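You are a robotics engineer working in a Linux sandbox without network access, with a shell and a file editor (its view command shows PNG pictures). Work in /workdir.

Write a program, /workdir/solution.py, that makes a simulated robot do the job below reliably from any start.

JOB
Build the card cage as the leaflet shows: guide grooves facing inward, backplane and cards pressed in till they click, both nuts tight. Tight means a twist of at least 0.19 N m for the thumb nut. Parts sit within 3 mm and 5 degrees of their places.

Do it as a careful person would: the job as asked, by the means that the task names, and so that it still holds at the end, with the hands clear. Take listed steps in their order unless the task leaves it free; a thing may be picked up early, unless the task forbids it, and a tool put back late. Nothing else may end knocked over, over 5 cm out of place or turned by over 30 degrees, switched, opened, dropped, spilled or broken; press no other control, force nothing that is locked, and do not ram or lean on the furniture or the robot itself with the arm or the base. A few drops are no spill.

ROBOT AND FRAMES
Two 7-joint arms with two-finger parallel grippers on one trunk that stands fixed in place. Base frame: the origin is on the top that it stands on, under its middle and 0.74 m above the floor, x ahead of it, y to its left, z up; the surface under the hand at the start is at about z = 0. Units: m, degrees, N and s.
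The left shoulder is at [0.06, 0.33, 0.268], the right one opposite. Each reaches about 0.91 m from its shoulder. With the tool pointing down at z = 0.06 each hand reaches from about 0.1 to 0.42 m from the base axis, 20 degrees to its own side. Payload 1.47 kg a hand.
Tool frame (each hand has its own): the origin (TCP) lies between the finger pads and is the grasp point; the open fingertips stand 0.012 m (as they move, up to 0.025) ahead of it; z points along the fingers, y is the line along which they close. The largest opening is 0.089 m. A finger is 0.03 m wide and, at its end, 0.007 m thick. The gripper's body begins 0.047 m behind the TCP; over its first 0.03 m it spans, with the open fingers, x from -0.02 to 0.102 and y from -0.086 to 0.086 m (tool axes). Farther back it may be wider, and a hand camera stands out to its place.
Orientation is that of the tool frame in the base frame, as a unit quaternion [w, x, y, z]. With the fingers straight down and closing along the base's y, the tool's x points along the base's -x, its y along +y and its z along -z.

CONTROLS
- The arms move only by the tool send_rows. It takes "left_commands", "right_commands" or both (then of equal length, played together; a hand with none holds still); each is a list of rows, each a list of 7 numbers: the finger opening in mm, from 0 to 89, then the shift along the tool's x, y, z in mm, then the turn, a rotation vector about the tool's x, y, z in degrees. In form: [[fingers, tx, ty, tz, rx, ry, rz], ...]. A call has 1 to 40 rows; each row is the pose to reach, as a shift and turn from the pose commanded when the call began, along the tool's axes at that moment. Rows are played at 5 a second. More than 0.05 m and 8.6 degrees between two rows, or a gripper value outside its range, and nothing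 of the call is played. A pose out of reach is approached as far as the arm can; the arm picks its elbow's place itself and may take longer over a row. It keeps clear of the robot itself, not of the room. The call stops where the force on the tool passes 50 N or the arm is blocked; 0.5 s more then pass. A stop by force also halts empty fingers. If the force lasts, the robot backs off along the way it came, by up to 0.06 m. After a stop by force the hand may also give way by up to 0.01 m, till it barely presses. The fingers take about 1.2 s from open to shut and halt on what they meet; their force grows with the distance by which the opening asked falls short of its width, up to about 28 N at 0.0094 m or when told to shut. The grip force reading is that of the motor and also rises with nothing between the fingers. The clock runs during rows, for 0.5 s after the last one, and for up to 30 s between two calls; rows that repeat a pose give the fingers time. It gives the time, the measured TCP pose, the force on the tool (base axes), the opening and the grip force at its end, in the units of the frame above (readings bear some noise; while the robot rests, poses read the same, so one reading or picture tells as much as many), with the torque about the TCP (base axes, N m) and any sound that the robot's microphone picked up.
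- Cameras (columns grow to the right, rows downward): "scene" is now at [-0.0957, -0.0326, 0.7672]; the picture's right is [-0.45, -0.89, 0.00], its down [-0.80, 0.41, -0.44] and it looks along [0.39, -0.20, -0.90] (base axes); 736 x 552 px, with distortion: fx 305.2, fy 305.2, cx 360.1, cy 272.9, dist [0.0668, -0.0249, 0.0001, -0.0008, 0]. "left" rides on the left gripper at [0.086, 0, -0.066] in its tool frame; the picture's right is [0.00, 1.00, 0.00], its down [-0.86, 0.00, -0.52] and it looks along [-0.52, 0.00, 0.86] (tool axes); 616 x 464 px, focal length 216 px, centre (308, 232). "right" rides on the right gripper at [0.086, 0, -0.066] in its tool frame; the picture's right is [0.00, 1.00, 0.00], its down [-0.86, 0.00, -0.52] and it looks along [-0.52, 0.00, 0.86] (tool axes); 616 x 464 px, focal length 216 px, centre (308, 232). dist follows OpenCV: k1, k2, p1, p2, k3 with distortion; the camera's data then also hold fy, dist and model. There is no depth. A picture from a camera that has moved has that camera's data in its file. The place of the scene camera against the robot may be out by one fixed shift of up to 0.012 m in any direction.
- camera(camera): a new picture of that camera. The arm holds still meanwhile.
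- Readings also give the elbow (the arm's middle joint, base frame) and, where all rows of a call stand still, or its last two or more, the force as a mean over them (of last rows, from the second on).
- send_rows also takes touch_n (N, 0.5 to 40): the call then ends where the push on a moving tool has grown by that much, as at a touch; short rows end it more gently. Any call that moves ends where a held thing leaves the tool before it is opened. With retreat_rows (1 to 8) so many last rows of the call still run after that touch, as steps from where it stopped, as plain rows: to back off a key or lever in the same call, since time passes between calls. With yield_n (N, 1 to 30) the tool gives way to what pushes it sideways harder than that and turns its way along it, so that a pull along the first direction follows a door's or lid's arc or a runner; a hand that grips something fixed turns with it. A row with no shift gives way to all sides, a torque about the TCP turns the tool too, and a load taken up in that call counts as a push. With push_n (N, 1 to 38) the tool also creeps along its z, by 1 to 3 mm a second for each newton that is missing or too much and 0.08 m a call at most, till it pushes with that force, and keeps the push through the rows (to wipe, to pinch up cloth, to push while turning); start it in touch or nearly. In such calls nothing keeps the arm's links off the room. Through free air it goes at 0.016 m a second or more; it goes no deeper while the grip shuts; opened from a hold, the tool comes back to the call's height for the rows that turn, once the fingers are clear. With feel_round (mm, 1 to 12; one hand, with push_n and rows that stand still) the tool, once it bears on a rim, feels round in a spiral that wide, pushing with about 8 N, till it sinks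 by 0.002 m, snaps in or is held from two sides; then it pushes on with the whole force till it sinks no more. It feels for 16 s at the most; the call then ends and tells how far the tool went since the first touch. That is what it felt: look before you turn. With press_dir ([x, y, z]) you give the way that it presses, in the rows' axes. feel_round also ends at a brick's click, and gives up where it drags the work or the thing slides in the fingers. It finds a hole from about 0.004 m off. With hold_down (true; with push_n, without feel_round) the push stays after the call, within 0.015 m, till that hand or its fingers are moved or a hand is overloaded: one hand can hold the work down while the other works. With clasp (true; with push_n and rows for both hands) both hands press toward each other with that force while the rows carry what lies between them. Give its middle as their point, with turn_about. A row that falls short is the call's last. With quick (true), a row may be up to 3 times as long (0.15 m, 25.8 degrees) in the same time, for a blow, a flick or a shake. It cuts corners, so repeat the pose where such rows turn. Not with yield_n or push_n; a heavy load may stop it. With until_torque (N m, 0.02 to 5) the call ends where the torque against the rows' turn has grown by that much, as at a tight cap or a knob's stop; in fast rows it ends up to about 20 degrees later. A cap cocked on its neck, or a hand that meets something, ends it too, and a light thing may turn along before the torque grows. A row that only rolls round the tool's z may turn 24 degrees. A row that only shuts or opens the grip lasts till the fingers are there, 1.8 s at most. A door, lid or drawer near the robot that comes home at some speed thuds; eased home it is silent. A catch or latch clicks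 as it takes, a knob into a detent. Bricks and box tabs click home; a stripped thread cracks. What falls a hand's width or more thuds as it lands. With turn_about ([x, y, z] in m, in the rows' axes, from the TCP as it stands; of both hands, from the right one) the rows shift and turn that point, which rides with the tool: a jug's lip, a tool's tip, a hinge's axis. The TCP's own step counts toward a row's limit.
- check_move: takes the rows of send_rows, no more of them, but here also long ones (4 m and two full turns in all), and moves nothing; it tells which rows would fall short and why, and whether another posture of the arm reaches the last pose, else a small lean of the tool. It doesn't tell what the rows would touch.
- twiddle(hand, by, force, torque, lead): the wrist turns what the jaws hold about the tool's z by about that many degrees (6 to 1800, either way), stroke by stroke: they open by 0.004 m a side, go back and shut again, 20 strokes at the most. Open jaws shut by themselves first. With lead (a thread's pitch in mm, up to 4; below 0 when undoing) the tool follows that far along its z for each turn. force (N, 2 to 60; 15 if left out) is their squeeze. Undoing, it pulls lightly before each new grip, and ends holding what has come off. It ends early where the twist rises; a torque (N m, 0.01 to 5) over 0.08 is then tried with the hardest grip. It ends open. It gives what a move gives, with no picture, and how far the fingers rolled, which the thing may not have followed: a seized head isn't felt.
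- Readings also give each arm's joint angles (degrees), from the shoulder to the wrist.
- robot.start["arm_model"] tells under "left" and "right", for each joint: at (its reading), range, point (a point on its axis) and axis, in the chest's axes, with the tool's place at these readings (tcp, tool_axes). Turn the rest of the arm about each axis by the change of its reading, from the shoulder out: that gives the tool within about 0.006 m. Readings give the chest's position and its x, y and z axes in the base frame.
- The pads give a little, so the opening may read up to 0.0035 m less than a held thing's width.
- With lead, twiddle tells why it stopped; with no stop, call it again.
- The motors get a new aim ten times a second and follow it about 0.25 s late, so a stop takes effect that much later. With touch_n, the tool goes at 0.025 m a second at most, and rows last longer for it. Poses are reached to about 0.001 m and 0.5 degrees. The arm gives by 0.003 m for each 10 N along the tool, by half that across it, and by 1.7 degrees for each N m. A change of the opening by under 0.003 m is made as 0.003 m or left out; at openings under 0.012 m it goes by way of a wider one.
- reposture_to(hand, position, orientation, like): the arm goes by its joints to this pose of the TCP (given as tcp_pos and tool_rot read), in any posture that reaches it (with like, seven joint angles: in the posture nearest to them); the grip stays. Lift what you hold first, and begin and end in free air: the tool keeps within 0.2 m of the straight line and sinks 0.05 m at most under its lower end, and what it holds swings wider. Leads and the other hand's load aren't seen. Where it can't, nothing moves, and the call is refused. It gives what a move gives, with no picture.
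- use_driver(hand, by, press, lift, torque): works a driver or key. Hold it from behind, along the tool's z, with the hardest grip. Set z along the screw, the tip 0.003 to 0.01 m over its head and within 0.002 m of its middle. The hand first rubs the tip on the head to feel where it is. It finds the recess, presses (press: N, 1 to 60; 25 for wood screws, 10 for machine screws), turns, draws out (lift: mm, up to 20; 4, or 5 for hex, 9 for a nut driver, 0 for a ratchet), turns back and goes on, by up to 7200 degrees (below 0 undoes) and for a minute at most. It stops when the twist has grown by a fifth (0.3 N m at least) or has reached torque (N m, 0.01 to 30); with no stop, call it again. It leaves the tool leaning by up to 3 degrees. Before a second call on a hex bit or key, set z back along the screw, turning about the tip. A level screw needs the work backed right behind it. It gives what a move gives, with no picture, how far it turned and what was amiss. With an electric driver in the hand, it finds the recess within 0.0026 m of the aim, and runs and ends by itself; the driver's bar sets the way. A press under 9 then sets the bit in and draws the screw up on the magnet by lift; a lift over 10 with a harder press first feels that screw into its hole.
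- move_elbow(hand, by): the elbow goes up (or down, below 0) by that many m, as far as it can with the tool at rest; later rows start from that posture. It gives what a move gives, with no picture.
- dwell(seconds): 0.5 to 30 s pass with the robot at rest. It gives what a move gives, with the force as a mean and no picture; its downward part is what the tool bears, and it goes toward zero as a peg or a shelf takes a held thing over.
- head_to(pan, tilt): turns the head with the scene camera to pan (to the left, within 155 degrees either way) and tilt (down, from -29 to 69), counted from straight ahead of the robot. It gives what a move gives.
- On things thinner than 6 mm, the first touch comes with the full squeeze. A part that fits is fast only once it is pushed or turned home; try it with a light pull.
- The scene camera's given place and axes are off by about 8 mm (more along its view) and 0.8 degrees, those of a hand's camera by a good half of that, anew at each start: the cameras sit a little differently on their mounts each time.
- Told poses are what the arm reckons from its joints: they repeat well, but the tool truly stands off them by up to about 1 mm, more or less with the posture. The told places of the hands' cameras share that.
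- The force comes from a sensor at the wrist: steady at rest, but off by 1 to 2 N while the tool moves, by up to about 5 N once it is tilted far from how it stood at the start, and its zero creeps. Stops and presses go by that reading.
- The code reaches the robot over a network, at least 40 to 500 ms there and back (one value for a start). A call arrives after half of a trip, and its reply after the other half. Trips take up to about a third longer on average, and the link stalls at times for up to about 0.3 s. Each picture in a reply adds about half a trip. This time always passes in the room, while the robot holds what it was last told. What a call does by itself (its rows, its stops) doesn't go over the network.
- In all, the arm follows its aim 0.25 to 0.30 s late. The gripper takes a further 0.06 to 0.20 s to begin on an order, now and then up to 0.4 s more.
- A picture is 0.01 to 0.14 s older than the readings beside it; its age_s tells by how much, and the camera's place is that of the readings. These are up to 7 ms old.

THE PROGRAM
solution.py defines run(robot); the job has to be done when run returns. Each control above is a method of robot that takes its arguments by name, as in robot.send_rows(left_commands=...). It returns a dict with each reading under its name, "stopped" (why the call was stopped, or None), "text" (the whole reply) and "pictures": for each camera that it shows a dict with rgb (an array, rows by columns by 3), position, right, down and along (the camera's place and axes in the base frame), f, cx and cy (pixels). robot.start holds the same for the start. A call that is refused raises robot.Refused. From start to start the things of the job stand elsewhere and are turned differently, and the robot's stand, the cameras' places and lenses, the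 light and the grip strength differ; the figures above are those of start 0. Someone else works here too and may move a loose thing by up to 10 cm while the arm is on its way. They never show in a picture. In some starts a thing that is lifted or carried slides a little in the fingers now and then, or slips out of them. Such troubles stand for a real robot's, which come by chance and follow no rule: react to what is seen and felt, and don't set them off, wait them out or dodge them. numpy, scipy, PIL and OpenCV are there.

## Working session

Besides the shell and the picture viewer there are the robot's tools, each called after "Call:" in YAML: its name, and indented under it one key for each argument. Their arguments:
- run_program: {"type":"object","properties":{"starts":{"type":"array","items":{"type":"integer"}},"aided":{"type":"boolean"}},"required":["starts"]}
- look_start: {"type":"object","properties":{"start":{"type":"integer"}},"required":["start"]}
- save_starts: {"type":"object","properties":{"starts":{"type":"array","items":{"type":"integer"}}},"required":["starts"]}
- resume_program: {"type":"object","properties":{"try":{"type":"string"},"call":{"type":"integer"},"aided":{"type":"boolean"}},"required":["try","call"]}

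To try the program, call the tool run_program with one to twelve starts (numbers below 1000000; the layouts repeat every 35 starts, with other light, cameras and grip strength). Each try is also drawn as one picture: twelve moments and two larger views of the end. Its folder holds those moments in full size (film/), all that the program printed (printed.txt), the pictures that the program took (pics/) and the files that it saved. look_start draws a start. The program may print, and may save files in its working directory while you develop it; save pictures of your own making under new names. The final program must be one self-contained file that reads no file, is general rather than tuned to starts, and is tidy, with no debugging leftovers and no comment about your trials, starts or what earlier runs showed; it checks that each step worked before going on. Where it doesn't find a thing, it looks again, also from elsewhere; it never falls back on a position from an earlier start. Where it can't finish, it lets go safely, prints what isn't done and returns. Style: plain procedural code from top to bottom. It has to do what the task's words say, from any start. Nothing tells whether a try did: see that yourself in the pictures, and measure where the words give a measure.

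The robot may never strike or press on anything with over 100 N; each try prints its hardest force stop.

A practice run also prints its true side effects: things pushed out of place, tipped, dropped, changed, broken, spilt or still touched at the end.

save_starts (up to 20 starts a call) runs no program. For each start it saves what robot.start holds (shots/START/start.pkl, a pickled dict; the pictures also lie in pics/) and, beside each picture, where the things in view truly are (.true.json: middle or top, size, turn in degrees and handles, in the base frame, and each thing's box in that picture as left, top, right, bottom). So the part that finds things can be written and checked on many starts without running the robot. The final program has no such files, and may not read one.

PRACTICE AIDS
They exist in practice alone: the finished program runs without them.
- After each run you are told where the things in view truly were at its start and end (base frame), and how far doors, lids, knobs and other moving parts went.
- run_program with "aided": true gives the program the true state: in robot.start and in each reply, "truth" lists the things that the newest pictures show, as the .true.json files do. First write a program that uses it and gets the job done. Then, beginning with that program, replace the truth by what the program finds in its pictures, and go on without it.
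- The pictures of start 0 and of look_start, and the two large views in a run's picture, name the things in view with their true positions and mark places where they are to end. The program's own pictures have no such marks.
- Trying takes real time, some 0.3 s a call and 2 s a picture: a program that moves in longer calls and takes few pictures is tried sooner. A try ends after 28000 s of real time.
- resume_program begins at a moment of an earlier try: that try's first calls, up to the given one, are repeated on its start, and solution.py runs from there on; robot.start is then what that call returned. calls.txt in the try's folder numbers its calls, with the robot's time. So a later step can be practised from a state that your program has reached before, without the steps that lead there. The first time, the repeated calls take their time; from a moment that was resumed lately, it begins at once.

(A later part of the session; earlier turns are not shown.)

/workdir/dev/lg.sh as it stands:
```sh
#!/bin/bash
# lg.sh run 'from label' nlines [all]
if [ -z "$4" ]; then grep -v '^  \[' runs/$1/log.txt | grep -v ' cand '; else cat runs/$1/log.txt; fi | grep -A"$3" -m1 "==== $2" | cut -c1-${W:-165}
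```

```bash
cd /workdir && W=170 dev/lg.sh 040_start118 'green card' 60 | grep -v ' locate \| rest '; grep 'last look' runs/040_start118/log.txt;  W=170 dev/lg.sh 039_start116 'bar at' 24
```

```text
==== green card at call 218
PLAN green card left 6 [  0.     0.   108.5  127.28 127.28  -0.  ] (388.7, -42.8) (274.7, -18.3) 
   refit rack 0.79 [ 0.13 -0.4  -0.48 -0.    0.   -0.09] 
TROUBLE green card stopped (left hand): the held thing left the tool; the commanded pose is now the measured one 
LOST green card [324.01 237.21 141.54  -0.23  -0.06 136.31]
   refit rack 0.87 [ 0.31 -0.15  1.07 -0.   -0.    0.09] 
   refit rack 0.89 [-0.13  0.45 -0.47  0.   -0.    0.04] 
   refit rack 0.86 [ 0.09 -0.38  0.48  0.    0.   -0.05] 
   refit cage 0.69 [-0.32  0.15 -0.01 -0.    0.   -0.03] TRUE-EST [ 0.3 -0.1 -0. ] yaw 0.2 tilt 0
   refit cage 0.65 [ 0.45  0.33  0.14 -0.    0.   -0.07] TRUE-EST [-0.2 -0.5 -0.2] yaw 0.3 tilt 0
   refit cage 0.65 [-0.36  0.24  0.23  0.    0.    0.06] TRUE-EST [ 0.2 -0.7 -0.4] yaw 0.3 tilt 0
FOUND green card [318.81 203.05  20.14 -13.59  22.85 135.89] TRUE-EST [-0.9 -0.7  0.4] yaw 2.3 tilt 22
PLAN green card left 4 [  -0.     -0.    108.5  -127.28  127.28    0.  ] (288.3, -26.1) (274.5, -18.5) 
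   refit spot 0.83 [-0.   -0.1   0.47 -0.   -0.    0.15] 
   refit cage 0.76 [-0.05  0.07 -0.13 -0.    0.   -0.09] TRUE-EST [ 0.2 -0.8 -0.3] yaw 0.3 tilt 0
   load TRUE-EST [0.  0.  0.1] yaw 0.2 tilt 0
   refit cage 0.77 [ 0.21  0.04 -0.11  0.   -0.    0.  ] TRUE-EST [ 0.  -0.8 -0.1] yaw 0.3 tilt 0
   load TRUE-EST [0.4 0.2 0.2] yaw 0.2 tilt 0
   let in green card (0.0, 0.0) [-0.6  -0.73  1.85 -0.21  0.04 -0.04]
   press 10 [-0.87 -0.73  1.75 -0.17  0.15 -0.03]
   press 18 [-1.81 -0.66  1.45 -0.14 -0.11 -0.04]
   press 24 [-0.94 -0.27  0.45  0.04  0.07 -0.03]
   refit cage 0.71 [ 0.01 -0.2   0.13 -0.   -0.    0.02] TRUE-EST [ 0.  -0.6 -0.3] yaw 0.3 tilt 0
==== blue card at call 289
PLAN blue card left 9 [  -0.     -0.    108.5  -127.28  127.28    0.  ] (488.1, -54.3) (241.4, -13.4) 
   refit rack 0.77 [-0.31  0.1  -0.73 -0.   -0.    0.05] 
   refit cage 0.76 [-0.11  0.1   0.05  0.    0.    0.  ] TRUE-EST [ 0.1 -0.7 -0.3] yaw 0.3 tilt 0
   load TRUE-EST [ 0.1 -0.6  0.4] yaw 0.4 tilt 0
   refit cage 0.74 [ 0.19  0.03 -0.11 -0.   -0.    0.02] TRUE-EST [-0.1 -0.8 -0.2] yaw 0.3 tilt 0
   load TRUE-EST [ 0.  -0.7  0.3] yaw 0.4 tilt 0
   let in blue card (0.0, 0.0) [ 0.26  0.14  1.81  0.14  0.1  -0.08]
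   press 10 [-0.35 -0.43  1.71  0.1  -0.01 -0.08]
   press 18 [-1.28 -0.65  1.51  0.25  0.06 -0.08]
   press 24 [-1.1  -0.28  0.41  0.25  0.06 -0.08]
   refit cage 0.7 [-0.06  0.17 -0.13  0.   -0.    0.01] TRUE-EST [ 0.  -0.9 -0.1] yaw 0.3 tilt 0
==== yellow card at call 310
PLAN yellow card left 12 [  -0.     -0.    108.5  -127.28  127.28    0.  ] (419.6, -47.3) (210.5, -6.9) 
   refit rack 0.87 [ 0.11 -0.07 -0.22  0.    0.   -0.07] 
   refit cage 0.73 [-0.02  0.02  0.3  -0.    0.    0.03] TRUE-EST [ 0.  -0.9 -0.4] yaw 0.3 tilt 0
   load TRUE-EST [-0.4 -0.1  0.5] yaw 0.5 tilt 0
   refit cage 0.74 [-0.12 -0.09 -0.08 -0.   -0.   -0.01] TRUE-EST [ 0.1 -0.9 -0.3] yaw 0.3 tilt 0
   load TRUE-EST [ 0.1 -0.5  0.2] yaw -0.4 tilt 0
   let in yellow card (0.0, 0.0) [-0.2  -0.36  1.34  0.02  0.11  0.15]
   press 10 [-0.2  -0.69  1.24 -0.06 -0.11  0.04]
   last look red card 180 0.8611111111111112
   last look green card 230 0.8869565217391304
   last look blue card 215 0.7546296296296297
   last look yellow card 199 0.7777777777777778
   last look bar 171 0.8742138364779874
   last look first nut 76 0.9736842105263158
   last look second nut 76 0.75
==== bar at call 285
PLAN bar right 64 [  0.     4.68  32.61 110.4  110.4  -29.58] (136.1, -9.3) (298.7, 61.3) 
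   refit bar 0.98 [-0.43  0.39  0.37 -0.1   0.06 -0.1 ] TRUE-EST [1.  0.1 0.3] yaw -0.3 tilt 0
   refit bar 0.79 [-0.6  -1.56  0.64 -0.17 -0.   -0.28] TRUE-EST [1.6 4.7 1.5] yaw -0.1 tilt 0
   way round 2 0
   refit cage 0.8 [ 0.06  0.21  0.14 -0.   -0.    0.19] TRUE-EST [ 0.3 -0.2 -0.6] yaw -0.5 tilt 0
   load TRUE-EST [-0.2  2.6  1.2] yaw 0.4 tilt 0
   refit cage 0.75 [-0.06 -0.1   0.06  0.    0.    0.08] TRUE-EST [ 0.3 -0.1 -0.6] yaw -0.6 tilt 0
   load TRUE-EST [-0.   3.1  1.3] yaw 0.4 tilt 0
   let in bar (0.0, 0.0) [-0.05 -0.44 23.04 -0.04  0.22 -0.05]
   refit cage 0.76 [-0.11  0.23  0.08 -0.    0.    0.04] TRUE-EST [ 0.4 -0.4 -0.7] yaw -0.6 tilt 0
   load TRUE-EST [-0.2  2.7  1.2] yaw 0.4 tilt 0
   let in bar (0.0, 0.0) [-0.48  0.09 22.97 -0.23 -0.31  0.05]
   refit cage 0.76 [ 0.07  0.06 -0.18  0.   -0.   -0.04] TRUE-EST [ 0.4 -0.4 -0.5] yaw -0.6 tilt 0
   SLID bar 0.3 6 [0.01 0.93 0.  ] TRUE-EST [-0.5  3.6  0.4] yaw 0.4 tilt 1
   load TRUE-EST [-0.5  3.6  0.4] yaw 0.4 tilt 1
   let in bar (0.0, 1.0) [ 0.42 -0.06 24.26  0.16 -0.14  0.04]
   refit cage 0.76 [-0.04  0.05  0.11 -0.   -0.    0.01] TRUE-EST [ 0.4 -0.5 -0.6] yaw -0.6 tilt 0
   load TRUE-EST [-0.6  3.5  1.7] yaw 0.4 tilt 0
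   let in bar (0.0, -1.0) [ 0.27  0.77 22.93  0.06  0.13  0.07]
   refit cage 0.76 [ 0.1   0.07 -0.13  0.    0.    0.03] TRUE-EST [ 0.3 -0.5 -0.5] yaw -0.6 tilt 0
   SLID bar 0.26 5 [-0.01  0.83 -0.01] TRUE-EST [-0.3  2.9  1.3] yaw 0.4 tilt 0
   load TRUE-EST [-0.3  2.9  1.3] yaw 0.4 tilt 0
   let in bar (1.0, 0.0) [-0.35 -0.67 24.   -0.07  0.15  0.05]
   refit cage 0.77 [ 0.01 -0.26  0.05 -0.    0.   -0.07] TRUE-EST [ 0.3 -0.3 -0.6] yaw -0.6 tilt 0
```

```bash
cd /workdir && ls && wc -l src/*.py && cp -r src src_v12 && W=200 dev/lg.sh 039_start116 'bar at' 30 all
```

```text
__pycache__
build.py
dev
mk.sh
pics
runs
shots
solution.py
src
src_v0
src_v1
src_v10
src_v11
src_v2
src_v3
src_v4
src_v5pre
src_v6
src_v7
src_v7pre
src_v8
src_v9
start0
tools_common.py
   67 src/a_geom.py
  198 src/b_shape.py
   78 src/c_arm.py
  195 src/d_see.py
  147 src/e_find.py
   73 src/f_world.py
  272 src/g_plan.py
  181 src/h_move.py
  278 src/i_know.py
  411 src/j_work.py
 1900 total
==== bar at call 285
PLAN bar right 64 [  0.     4.68  32.61 110.4  110.4  -29.58] (136.1, -9.3) (298.7, 61.3) 
  [286] 506s repo r  p=[ 196.6 -348.8  178.6] F=[0.0, -0.2, 0.3] M=[0.0, 0.04, 0.02] g=26.0  
  [287] camera right 
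   refit bar 0.98 [-0.43  0.39  0.37 -0.1   0.06 -0.1 ] TRUE-EST [1.  0.1 0.3] yaw -0.3 tilt 0
   cand bar [ 167.63 -392.84  147.32] 0.7 0.64
   cand bar [ 192.48 -354.05  147.33] 0.7 0.98
   cand bar [ 146.59 -425.67  147.34] 0.67 0.52
   cand bar [ 126.2  -457.59  147.41] 0.61 0.39
  [288] 507s send r  p=[ 195.3 -350.1  178.7] F=[0.2, -0.2, 0.3] M=[0.01, 0.06, 0.01] g=30.0  
  [289] 509s send r  p=[ 195.1 -350.5   51.3] F=[0.1, -0.4, 0.4] M=[0.04, 0.04, 0.01] g=30.0  
  [290] camera right 
   refit bar 0.79 [-0.6  -1.56  0.64 -0.17 -0.   -0.28] TRUE-EST [1.6 4.7 1.5] yaw -0.1 tilt 0
  [291] 512s send r {'touch_n': 5} p=[ 194.  -350.    31.1] F=[0.2, -0.2, 0.3] M=[0.02, 0.05, 0.01] g=30.0  
  [292] 513s send r  p=[ 194.2 -349.9   31.2] F=[0.8, -0.3, 0.5] M=[-0.01, 0.04, 0.02] g=16.0  
  [293] 515s send r  p=[ 194.1 -350.3  183. ] F=[0.1, -0.3, -0.9] M=[0.02, 0.03, 0.02] g=16.0  
   way round 2 0
  [294] 518s repo r  p=[ 283.3 -204.4  280. ] F=[-0.2, 0.3, -0.6] M=[-0.06, -0.03, 0.0] g=16.0  
  [295] 523s repo r  p=[207.8 -66.8 182.4] F=[0.2, 0.2, -0.9] M=[-0.04, 0.03, 0.03] g=16.0  
  [296] camera right 
   refit cage 0.8 [ 0.06  0.21  0.14 -0.   -0.    0.19] TRUE-EST [ 0.3 -0.2 -0.6] yaw -0.5 tilt 0
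   load TRUE-EST [-0.2  2.6  1.2] yaw 0.4 tilt 0
  [297] 524s send r  p=[207.3 -66.9 182.5] F=[0.2, 0.2, -0.8] M=[-0.05, 0.03, 0.04] g=16.0  
  [298] 526s send r  p=[207.3 -67.1 172.3] F=[0.2, 0.1, -0.9] M=[-0.03, 0.03, 0.04] g=16.0  
  [299] camera right 
   refit cage 0.75 [-0.06 -0.1   0.06  0.    0.    0.08] TRUE-EST [ 0.3 -0.1 -0.6] yaw -0.6 tilt 0
   load TRUE-EST [-0.   3.1  1.3] yaw 0.4 tilt 0
  [300] 528s send r {'touch_n': 3.5} p=[207.1 -67.  159.3] F=[0.1, -0.4, 1.1] M=[-0.05, 0.05, 0.04] g=16.0 STOP stopped in row 2 (right hand): the force on the tool changed by as much as was asked; th
   let in bar (0.0, 0.0) [-0.05 -0.44 23.04 -0.04  0.22 -0.05]
  [301] 530s send r  p=[207.6 -66.8 211.9] F=[0.1, 0.1, -0.9] M=[-0.03, 0.03, 0.02] g=16.0  
  [302] camera right 
```

```bash
cd /workdir && cat src/j_work.py
```

```text
# ---------------------------------------------------------------- the steps of the job
# For each kind of part: how far above its seat it meets the cage; below which height it is caught and may be
# pushed on; how far above the seat it is let down to; and below which height it counts as in.

FITS = {'backplane': (14.5, 10, -1, 4), 'guide': (19.5, 20, -2.5, 8), 'card': (67, 63.5, -1, 9),
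        'bar': (25, 21.5, 13.5, 17.5), 'nut': (13, 16, 3, 10)}
CLICKING = ('backplane', 'card')
THREAD = 6.5  # how far above its seat a nut lies before it is turned
NUDGES = ((0, 0), (0, 0), (0, 1), (0, -1), (1, 0), (-1, 0), (1.3, 1.3), (-1.3, -1.3), (1.3, -1.3), (-1.3, 1.3),
          (0, 2.6), (0, -2.6))


def has_hold(hand):
    return -3.5 < gap_of(hand) - state['way']['width'] < 2.5


def check_hold(hand):
    if not has_hold(hand):
        raise RuntimeError(f'the {hand} hand has no proper hold')


def tool_for(hand, T):
    """The pose of the tool that brings its load to this pose."""
    return T @ inv(things[load_of(hand)]['pose'])


def choose_way(name, aside):
    """Plans how to bring the part to its seat or, if it lies badly or is to go aside, to a better spot first."""
    goals, lift = [where('cage') @ T for T in seats(name)], max(FITS[kind(name)][2], 0)
    may_stand = things[name]['base'] in (None, 'spot') and name not in CARDS
    way = {'cost': np.inf} if may_stand and (aside or not is_upright(name)) else plan(name, goals, lift)
    if may_stand and way['cost'] > 80:
        way = min(way, plan_relay(name, goals, lift), key=lambda choice: choice['cost'])
    if way['cost'] == np.inf and not is_upright(name):
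        way = plan_turn(name, goals)
    if way['cost'] == np.inf:
        raise RuntimeError(f'no hand can bring the {name} to its seat')
    _log('PLAN', name, way['hand'], round(way['cost']), twist(way['grip']), bearing(way['hand'], way['start']), bearing(way['hand'], way['goal']), way.get('relay', ''))
    state['way'] = {**way, 'seat': inv(where('cage')) @ way['goal']}
    put(name, way['start'], things[name]['base'])
    return way['hand'], way['grip'], way['width']


def fetch(name, aside):
    """Comes down on the part from above, grips it and lifts it."""
    base = things[name]['base']
    for _ in range(4):
        hand, grip, width = choose_way(name, aside)
        things[name]['tried'].append((hand, state['way']['number']))
        go(hand, raised(where(name) @ grip, hand_blocks(width + CLEARANCE)))
        if base or is_in_place(name, look(hand)):
            break
    else:
        raise RuntimeError(f'the {name} is not where it was')
    hover = top_of(name) + 12 - carry(where(name) @ grip, [(x, 0, fingertip(width)) for x in (-15, 15)])[:, 2].min()
    move(hand, raised(where(name) @ grip, hand_blocks(width + CLEARANCE)), gap=width + CLEARANCE)
    move(hand, moved(where(name) @ grip, (0, 0, hover)), rests=1)
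    view, before = look(hand), where(name)
    if refit(base or name, view, 3) < SURE or (base and refit_rider(name, view, (0.5, 0.5, 0.3, 0.3, 0.3, 0.5)) < SURE):
        raise RuntimeError(f'the {name} is not where it was')
    if name == 'bar':  # its ends hardly show from so near, so its lengthwise place stays as it was seen from above
        put(name, where(name) @ pose(y=(inv(where(name)) @ before)[1, 3]), base)
    T = where(name) @ grip
    if move(hand, moved(T, (0, 0, hover - 4)), T, rests=1, touch_n=5):
        if where(hand)[2, 3] > T[2, 3] + 2:
            raise RuntimeError(f'the fingers met something at the {name}')
        move(hand, moved(aim_of(hand), (0, 0, 1.2)))
    x, _, z, _, tip, _ = twist(inv(where(hand)) @ T)
    move(hand, gap=0)
    check_hold(hand)
    gripped = pose(x, 0, z, 0, tip, 0) @ inv(grip)
    things[name].update(base=hand, pose=gripped, gripped=gripped, origin=(base, things[name]['pose']))
    rise(hand)
    check_hold(hand)


def let_go(hand, base, T):
    """Opens the fingers and draws them up from the part, which then stands at this pose on the base."""
    move(hand, gap=state['way']['width'] + CLEARANCE)
    things[load_of(hand)].update(base=base, pose=T)
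    move(hand, moved(aim_of(hand), (0, 0, 6)), moved(aim_of(hand), (0, 0, 34)), rests=1)


def set_down(hand, base, T):
    """Lowers the load to this pose on the base, outside the cage."""
    go(hand, raised(tool_for(hand, where(base) @ T), loaded_hand(hand)))
    check_hold(hand)
    refit_load(hand, look(hand))
    goal = tool_for(hand, where(base) @ T)
    move(hand, raised(goal, loaded_hand(hand), 100 if base else 30))
    move(hand, moved(goal, (0, 0, -1)), touch_n=8)
    let_go(hand, base, T)
    rise(hand)


def way_in(hand, name, goal):
    """The tool's poses by which its load goes in; a card goes one corner first, leaning as suits the arm."""
    entry, _, depth, _ = FITS[kind(name)]
    if kind(name) != 'card':
        return [tool_for(hand, goal @ pose(z=z)) for z in (entry + 5, depth)]
    steps = ((-1.6, 5, 5), (-1.6, -3, 5), (0.9, -3, 5), (0.9, -4, 2.5), (0.9, -6, 0), (0, -10, 0), (0, depth - entry, 0))
    ways = [[tool_for(hand, goal @ pose(0, side * (50 + y), entry + 9 + z, -side * tilt) @ pose(0, -50 * side, -9))
             for y, z, tilt in steps] for side in (1, -1)]
    return min(ways, key=lambda way: strain(hand, way[1], 13, obstacles(name)))


def let_in(hand, name, seat, high_view):
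    """Lines the part up over its seat and lets it down, trying a little to the sides where it catches."""
    entry, caught, depth, inside = FITS[kind(name)]
    for nudge in NUDGES:
        move(hand, tool_for(hand, where('cage') @ seat @ pose(z=entry + 11)), rests=2)
        view = look(hand)
        if refit('cage', view, 1.5) < 0.45 and refit('cage', view, 5) < SURE:
            raise RuntimeError('the cage is not where it was')
        check_hold(hand)
        refit_load(hand, view, [high_view])
        state['tare'] = sensed(hand, 'wrist_force')
        goal = where('cage') @ seat @ pose(*nudge)
        move(hand, *way_in(hand, name, goal), touch_n=3.5)
        for push in (6, 9):
            height = (inv(goal) @ where(name))[2, 3]
            if depth + 5 < height < caught:
                _log('   push on', name, twist(inv(goal) @ where(name)))
                move(hand, moved(aim_of(hand), (0, 0, depth - height)), touch_n=push)
        _log('   let in', name, nudge, twist(inv(goal) @ where(name)))
        if (inv(goal) @ where(name))[2, 3] < inside:
            return
        move(hand, moved(aim_of(hand), (0, 0, 4)), *[tool_for(hand, goal @ pose(z=entry + z)) for z in (11, 50)], rests=1)
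        high_view = look(hand)
    raise RuntimeError(f'the {name} does not go in')


def press(hand, name):
    """Pushes the part down ever harder, giving way sideways, till it clicks."""
    start = aim_of(hand)
    for push in (10, 18, 24, 29, 34, 38, 42):
        if state['clicks'] == 0:
            x, y, z = sensed(hand, 'wrist_force') - state['tare']
            move(hand, moved(aim_of(hand), (0.15 * x, 0.15 * y, (z - push) / 2.7)), rests=2)
            _log('   press', push, twist(inv(where('cage') @ state['way']['seat']) @ where(name)))
    move(hand, moved(start, where(hand)[:3, 3] - start[:3, 3]))
    if state['clicks'] == 0:
        raise RuntimeError(f'the {name} does not click')


def is_seated(name, view):
    """Whether the picture shows the part at its pose in the cage, and no higher."""
    T = things[name]['pose']
    refit('cage', view, 1.5)
    refit_slide(name, [view], where(name), ((3, 0), (8, 0)))
    match = refit_rider(name, view, (1, 1, 1, 0.7, 0.7, 0.7))
    found, things[name]['pose'] = things[name]['pose'], T
    return match > 0.33 and is_near(T, found, 3.5, 4)


def place(hand, name):
    """Carries the load to the cage and puts it into its seat."""
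    seat = state['way']['seat']
    for _ in range(4):
        go(hand, raised(tool_for(hand, where('cage') @ seat), loaded_hand(hand)))
        check_hold(hand)
        view = look(hand)
        if is_in_place('cage', view):
            break
    else:
        raise RuntimeError('the cage is not where it was')
    refit_load(hand, view)
    move(hand, raised(tool_for(hand, where('cage') @ seat), loaded_hand(hand)))
    state['clicks'] = 0
    let_in(hand, name, seat, view)
    if kind(name) in CLICKING:
        press(hand, name)
    let_go(hand, 'cage', seat @ pose(z=THREAD * (name in NUTS)))
    things[name]['seated'] = is_seated(name, look(hand)) or state['clicks'] > 0
    recolour_cage()
    rise(hand)
    if not things[name]['seated']:
        raise RuntimeError(f'the {name} is not seen in its seat')


def make_room():
    """Drags the empty chassis a little, lifting it by a socket, if a stud stands too near an arm's column."""
    for _ in range(4):
        if (way := plan_shift()) is None:
            return
        hand, grip, shift = way
        _log('SHIFT', hand, twist(grip), shift)
        go(hand, raised(where('cage') @ grip, hand_blocks(32)))
        if not is_in_place('cage', look(hand)):
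            continue
        move(hand, moved(where('cage') @ grip, (0, 0, 120)), gap=32, rests=2)
        if refit('cage', look(hand), 3) > SURE:
            T = where('cage') @ grip
            if not move(hand, moved(T, (0, 0, 20)), T, touch_n=5):
                move(hand, gap=0)
                drag = [moved(T, share * (shift + 6 * unit(shift)) + (0, 0, 6)) for share in np.linspace(0, 1, 22)]
                move(hand, moved(T, (0, 0, 3)), drag[0], *drag, moved(T, shift + 3 * unit(shift) + (0, 0, 1)), rests=2)
                put('cage', moved(where('cage'), 0.9 * shift))
                move(hand, gap=32)
        rise(hand)
        is_in_place('cage', look(hand))


def plan_twist(name):
    """The hand and pose from which the nut can be turned through a whole stroke."""
    room, (x, y, z) = obstacles(name), where(name)[:3, 3]
    choices = []
    for hand in HANDS:
        for roll in range(-160, 11, 10):
            T = downward(x, y, z + 3 + fingertip(25), bearing(hand, where(name))[1] + 180 - roll)
            cost = max(strain(hand, T @ pose(rz=turn), 39, room) for turn in range(0, 151, 30))
            choices.append((cost + 10 * (hand in state['parked']), hand, T))
    return min(choices, key=lambda choice: choice[0])


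def tighten(name):
    """Turns the nut down till the twist rises."""
    cost, hand, T = plan_twist(name)
    _log('TWIST', name, hand, cost, bearing(hand, T))
    if cost == np.inf:
        raise RuntimeError(f'no hand can turn the {name}')
    grip = inv(where(name)) @ T
    go(hand, raised(T, hand_blocks(39)))
    move(hand, moved(T, (0, 0, 30)), gap=39, rests=2)
    if refit('cage', look(hand), 3) < SURE:
        raise RuntimeError('the cage is not where it was')
    T = where(name) @ grip
    if move(hand, moved(T, (0, 0, 24)), T, touch_n=5):
        raise RuntimeError(f'the fingers met something at the {name}')
    for _ in range(4):
        start = sensed(hand, 'joint angles')[6]
        stop = use('twiddle', hand=hand, by=1800, lead=1.0, torque=0.28)
        state['aim'][hand] = reading(hand)
        things[name]['pose'][2, 3] += (where(hand) @ inv(grip))[2, 3] - where(name)[2, 3]
        _log('   nut height', things[name]['pose'][2, 3])
        if stop:
            break
        back = (start - sensed(hand, 'joint angles')[6]) * MIRROR[hand][6]
        move(hand, aim_of(hand) @ pose(rz=back / 2), aim_of(hand) @ pose(rz=back), gap=39, turn=20)
        move(hand, where(name) @ grip)
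    move(hand, gap=39)
    rise(hand)
    view = look(hand)
    refit('cage', view, 3)
    refit_rider(name, view, (0.3, 0.3, 2.5, 0, 0, 0))
    if 'torque' not in stop or things[name]['pose'][2, 3] > seats(name)[0][2, 3] + 2.5:
        raise RuntimeError(f'the {name} is not down and tight')


def recover(name, regrip):
    """After a step has gone amiss: lifts a held part clear, and puts it back to regrip it, or finds out where it is."""
    hand = max(HANDS, key=lambda side: (load_of(side) is not None, side not in state['parked']))
    move(hand, rests=4)
    if load_of(hand) and has_hold(hand):
        rise(hand)
        if regrip:
            set_down(hand, *things[name]['origin'])
        return
    near, seat = where(name if is_known(name) else 'cage'), seats(name)[0] @ pose(z=THREAD * (name in NUTS))
    places = [(things[name]['base'], things[name]['pose'])]
    if load_of(hand) or not is_known(name):
        _log('LOST', name, twist(where(name)))
        places = [things[name]['origin'], ('cage', seat)]
        put(name, NOWHERE)
    move(hand, gap=min(max(gap_of(hand) + 8, 26), 89))
    rise(hand)
    if not things[name]['seated']:
        locate(name, [place for place in places if place[0] not in (None, 'spot')], near)
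        if kind(name) not in CLICKING and is_near(where('cage') @ seat, where(name), 3, 3):
            things[name].update(base='cage', pose=seat, seated=True)
            recolour_cage()


def roll_bar():
    """Rolls the bar from its narrow side onto its broad one."""
    cost, hand, (start, end) = plan_roll()
    _log('ROLL', hand, cost)
    if cost == np.inf:
        raise RuntimeError('no hand can get at the bar')
    go(hand, raised(start, hand_blocks(0)))
    move(hand, gap=0)
    move(hand, moved(start, (0, 0, 15)))
    move(hand, start, end, touch_n=8)
    rise(hand)
    move(hand, gap=39)
    search('bar', where('spot'))


def advance(name, aside=False):
    """Takes the part to its seat, or to a spot where it lies better; one that may have toppled is looked over first."""
    if things[name]['base'] is None and (name in GUIDES or not is_upright(name)):
        search(name, where(name if is_known(name) else 'holder'))
    if name == 'bar' and is_lying(name):
        roll_bar()
        return
    if things[name]['base'] not in HANDS:
        fetch(name, aside)
    if 'relay' in state['way']:
        set_down(things[name]['base'], None, state['way']['goal'])
    else:
        place(things[name]['base'], name)


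def set_aside(name):
    """Moves a loose part from where the filled cage would hem it in, if there is a way."""
    goals = [where('cage') @ T for T in seats(name)]
    while things[name]['base'] in HANDS or (is_upright(name) and is_hemmed_in(name)
                                            and plan_relay(name, goals, 0)['cost'] < np.inf):
        advance(name, aside=True)


def install(name):
    """The leaflet's step for this part."""
    if name == 'backplane' and things[name]['base'] not in (*HANDS, 'cage'):
        make_room()
    for _ in range(6):
        if not things[name]['seated']:
            advance(name)
    if not things[name]['seated']:
        raise RuntimeError(f'the {name} keeps lying badly')
    if name in NUTS:
        tighten(name)


def put_off(name):
    """Leaves a fallen guide till the holder is empty: it changes names with the last one there."""
    waiting = family('holder')[1:]
    if name in GUIDES and waiting and things[name]['base'] in (None, 'spot'):
        _log('PUT OFF', name, waiting[-1])
        things[name], things[waiting[-1]] = things[waiting[-1]], things[name]


def attempt(step, name):
    """Does the step, anew where it goes amiss; tells whether it got done."""
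    _snap(name) if step is install else _log('==== aside', name)
    regrip = False
    for failures in range(7):
        try:
            if failures:
                recover(name, regrip)
            step(name)
            return True
        except Exception as trouble:
            print(f'{name}: {trouble}')
            regrip = failures % 2 == 1 or 'reach' in str(trouble)
            _log('TROUBLE', name, trouble, '' if isinstance(trouble, RuntimeError) else _tb.format_exc())
            put_off(name)
    return False


def begin(robot):
    """Raises the hands and finds the things; tells whether all are found."""
    state.update(robot=robot, clicks=0, parked=set(), unreached=[], tool={}, offsets={hand: [] for hand in HANDS},
                 chance=np.random.default_rng(0))
    note_reply(robot.start)
    state.update(aim={hand: reading(hand) for hand in HANDS}, gap={hand: 89 for hand in HANDS})
    for _ in range(3):
        try:
            for hand in HANDS:
                move(hand, moved(aim_of(hand), (0, 0, max(HIGH - aim_of(hand)[2, 3], 0))))
            survey()
            return True
        except Exception as trouble:
            print(f'looking round: {trouble}')
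            _log('TROUBLE survey', trouble, '' if isinstance(trouble, RuntimeError) else _tb.format_exc())
    return False


def inspect():
    """Looks down on the whole cage once more and says which of the upper parts do not show in their seats."""
    try:
        view = look_over(where('cage'), (0,))[0]
    except RuntimeError as trouble:
        print(f'last look: {trouble}')
        return
    refit('cage', view, 3)
    for name in (*CARDS, 'bar', *NUTS):
        _log('   last look', name, len(visible_edges(name, view)[0]), refit_rider(name, view, (0.5,) * 6))
        if refit_rider(name, view, (0.5,) * 6) < 0.33:
            print(f'the {name} does not show in its seat')


def clear_hand(hand):
    """Puts back what the hand still holds, or else lays it down where it is, and takes the hand up."""
    if load_of(hand) and has_hold(hand):
        try:
            set_down(hand, *things[load_of(hand)]['origin'])
        except RuntimeError:
            move(hand, moved(aim_of(hand), (0, 0, -aim_of(hand)[2, 3])), touch_n=5)
    move(hand, gap=min(max(gap_of(hand) + 8, 26), 89))
    rise(hand)
    move(hand, moved(aim_of(hand), (0, 0, np.clip(HIGH - aim_of(hand)[2, 3], 0, 100))))


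def run(robot):
    to_do = [(install, 'backplane'), *[(set_aside, name) for name in ('bar', *NUTS)],
             *[(install, name) for name in (*GUIDES, *CARDS, 'bar', *NUTS)]]
    if begin(robot):
        _skip(to_do)
        while to_do and attempt(*to_do[0]):
            to_do.pop(0)
    if not to_do:
        inspect()
    for hand in [hand for hand in HANDS if hand not in state['parked'] or load_of(hand)]:
        try:
            clear_hand(hand)
        except Exception as trouble:
            print(f'{hand} hand: {trouble}')
    print('not done: ' + ', '.join(name for step, name in to_do if step is install) if to_do else 'the cage is built')
```

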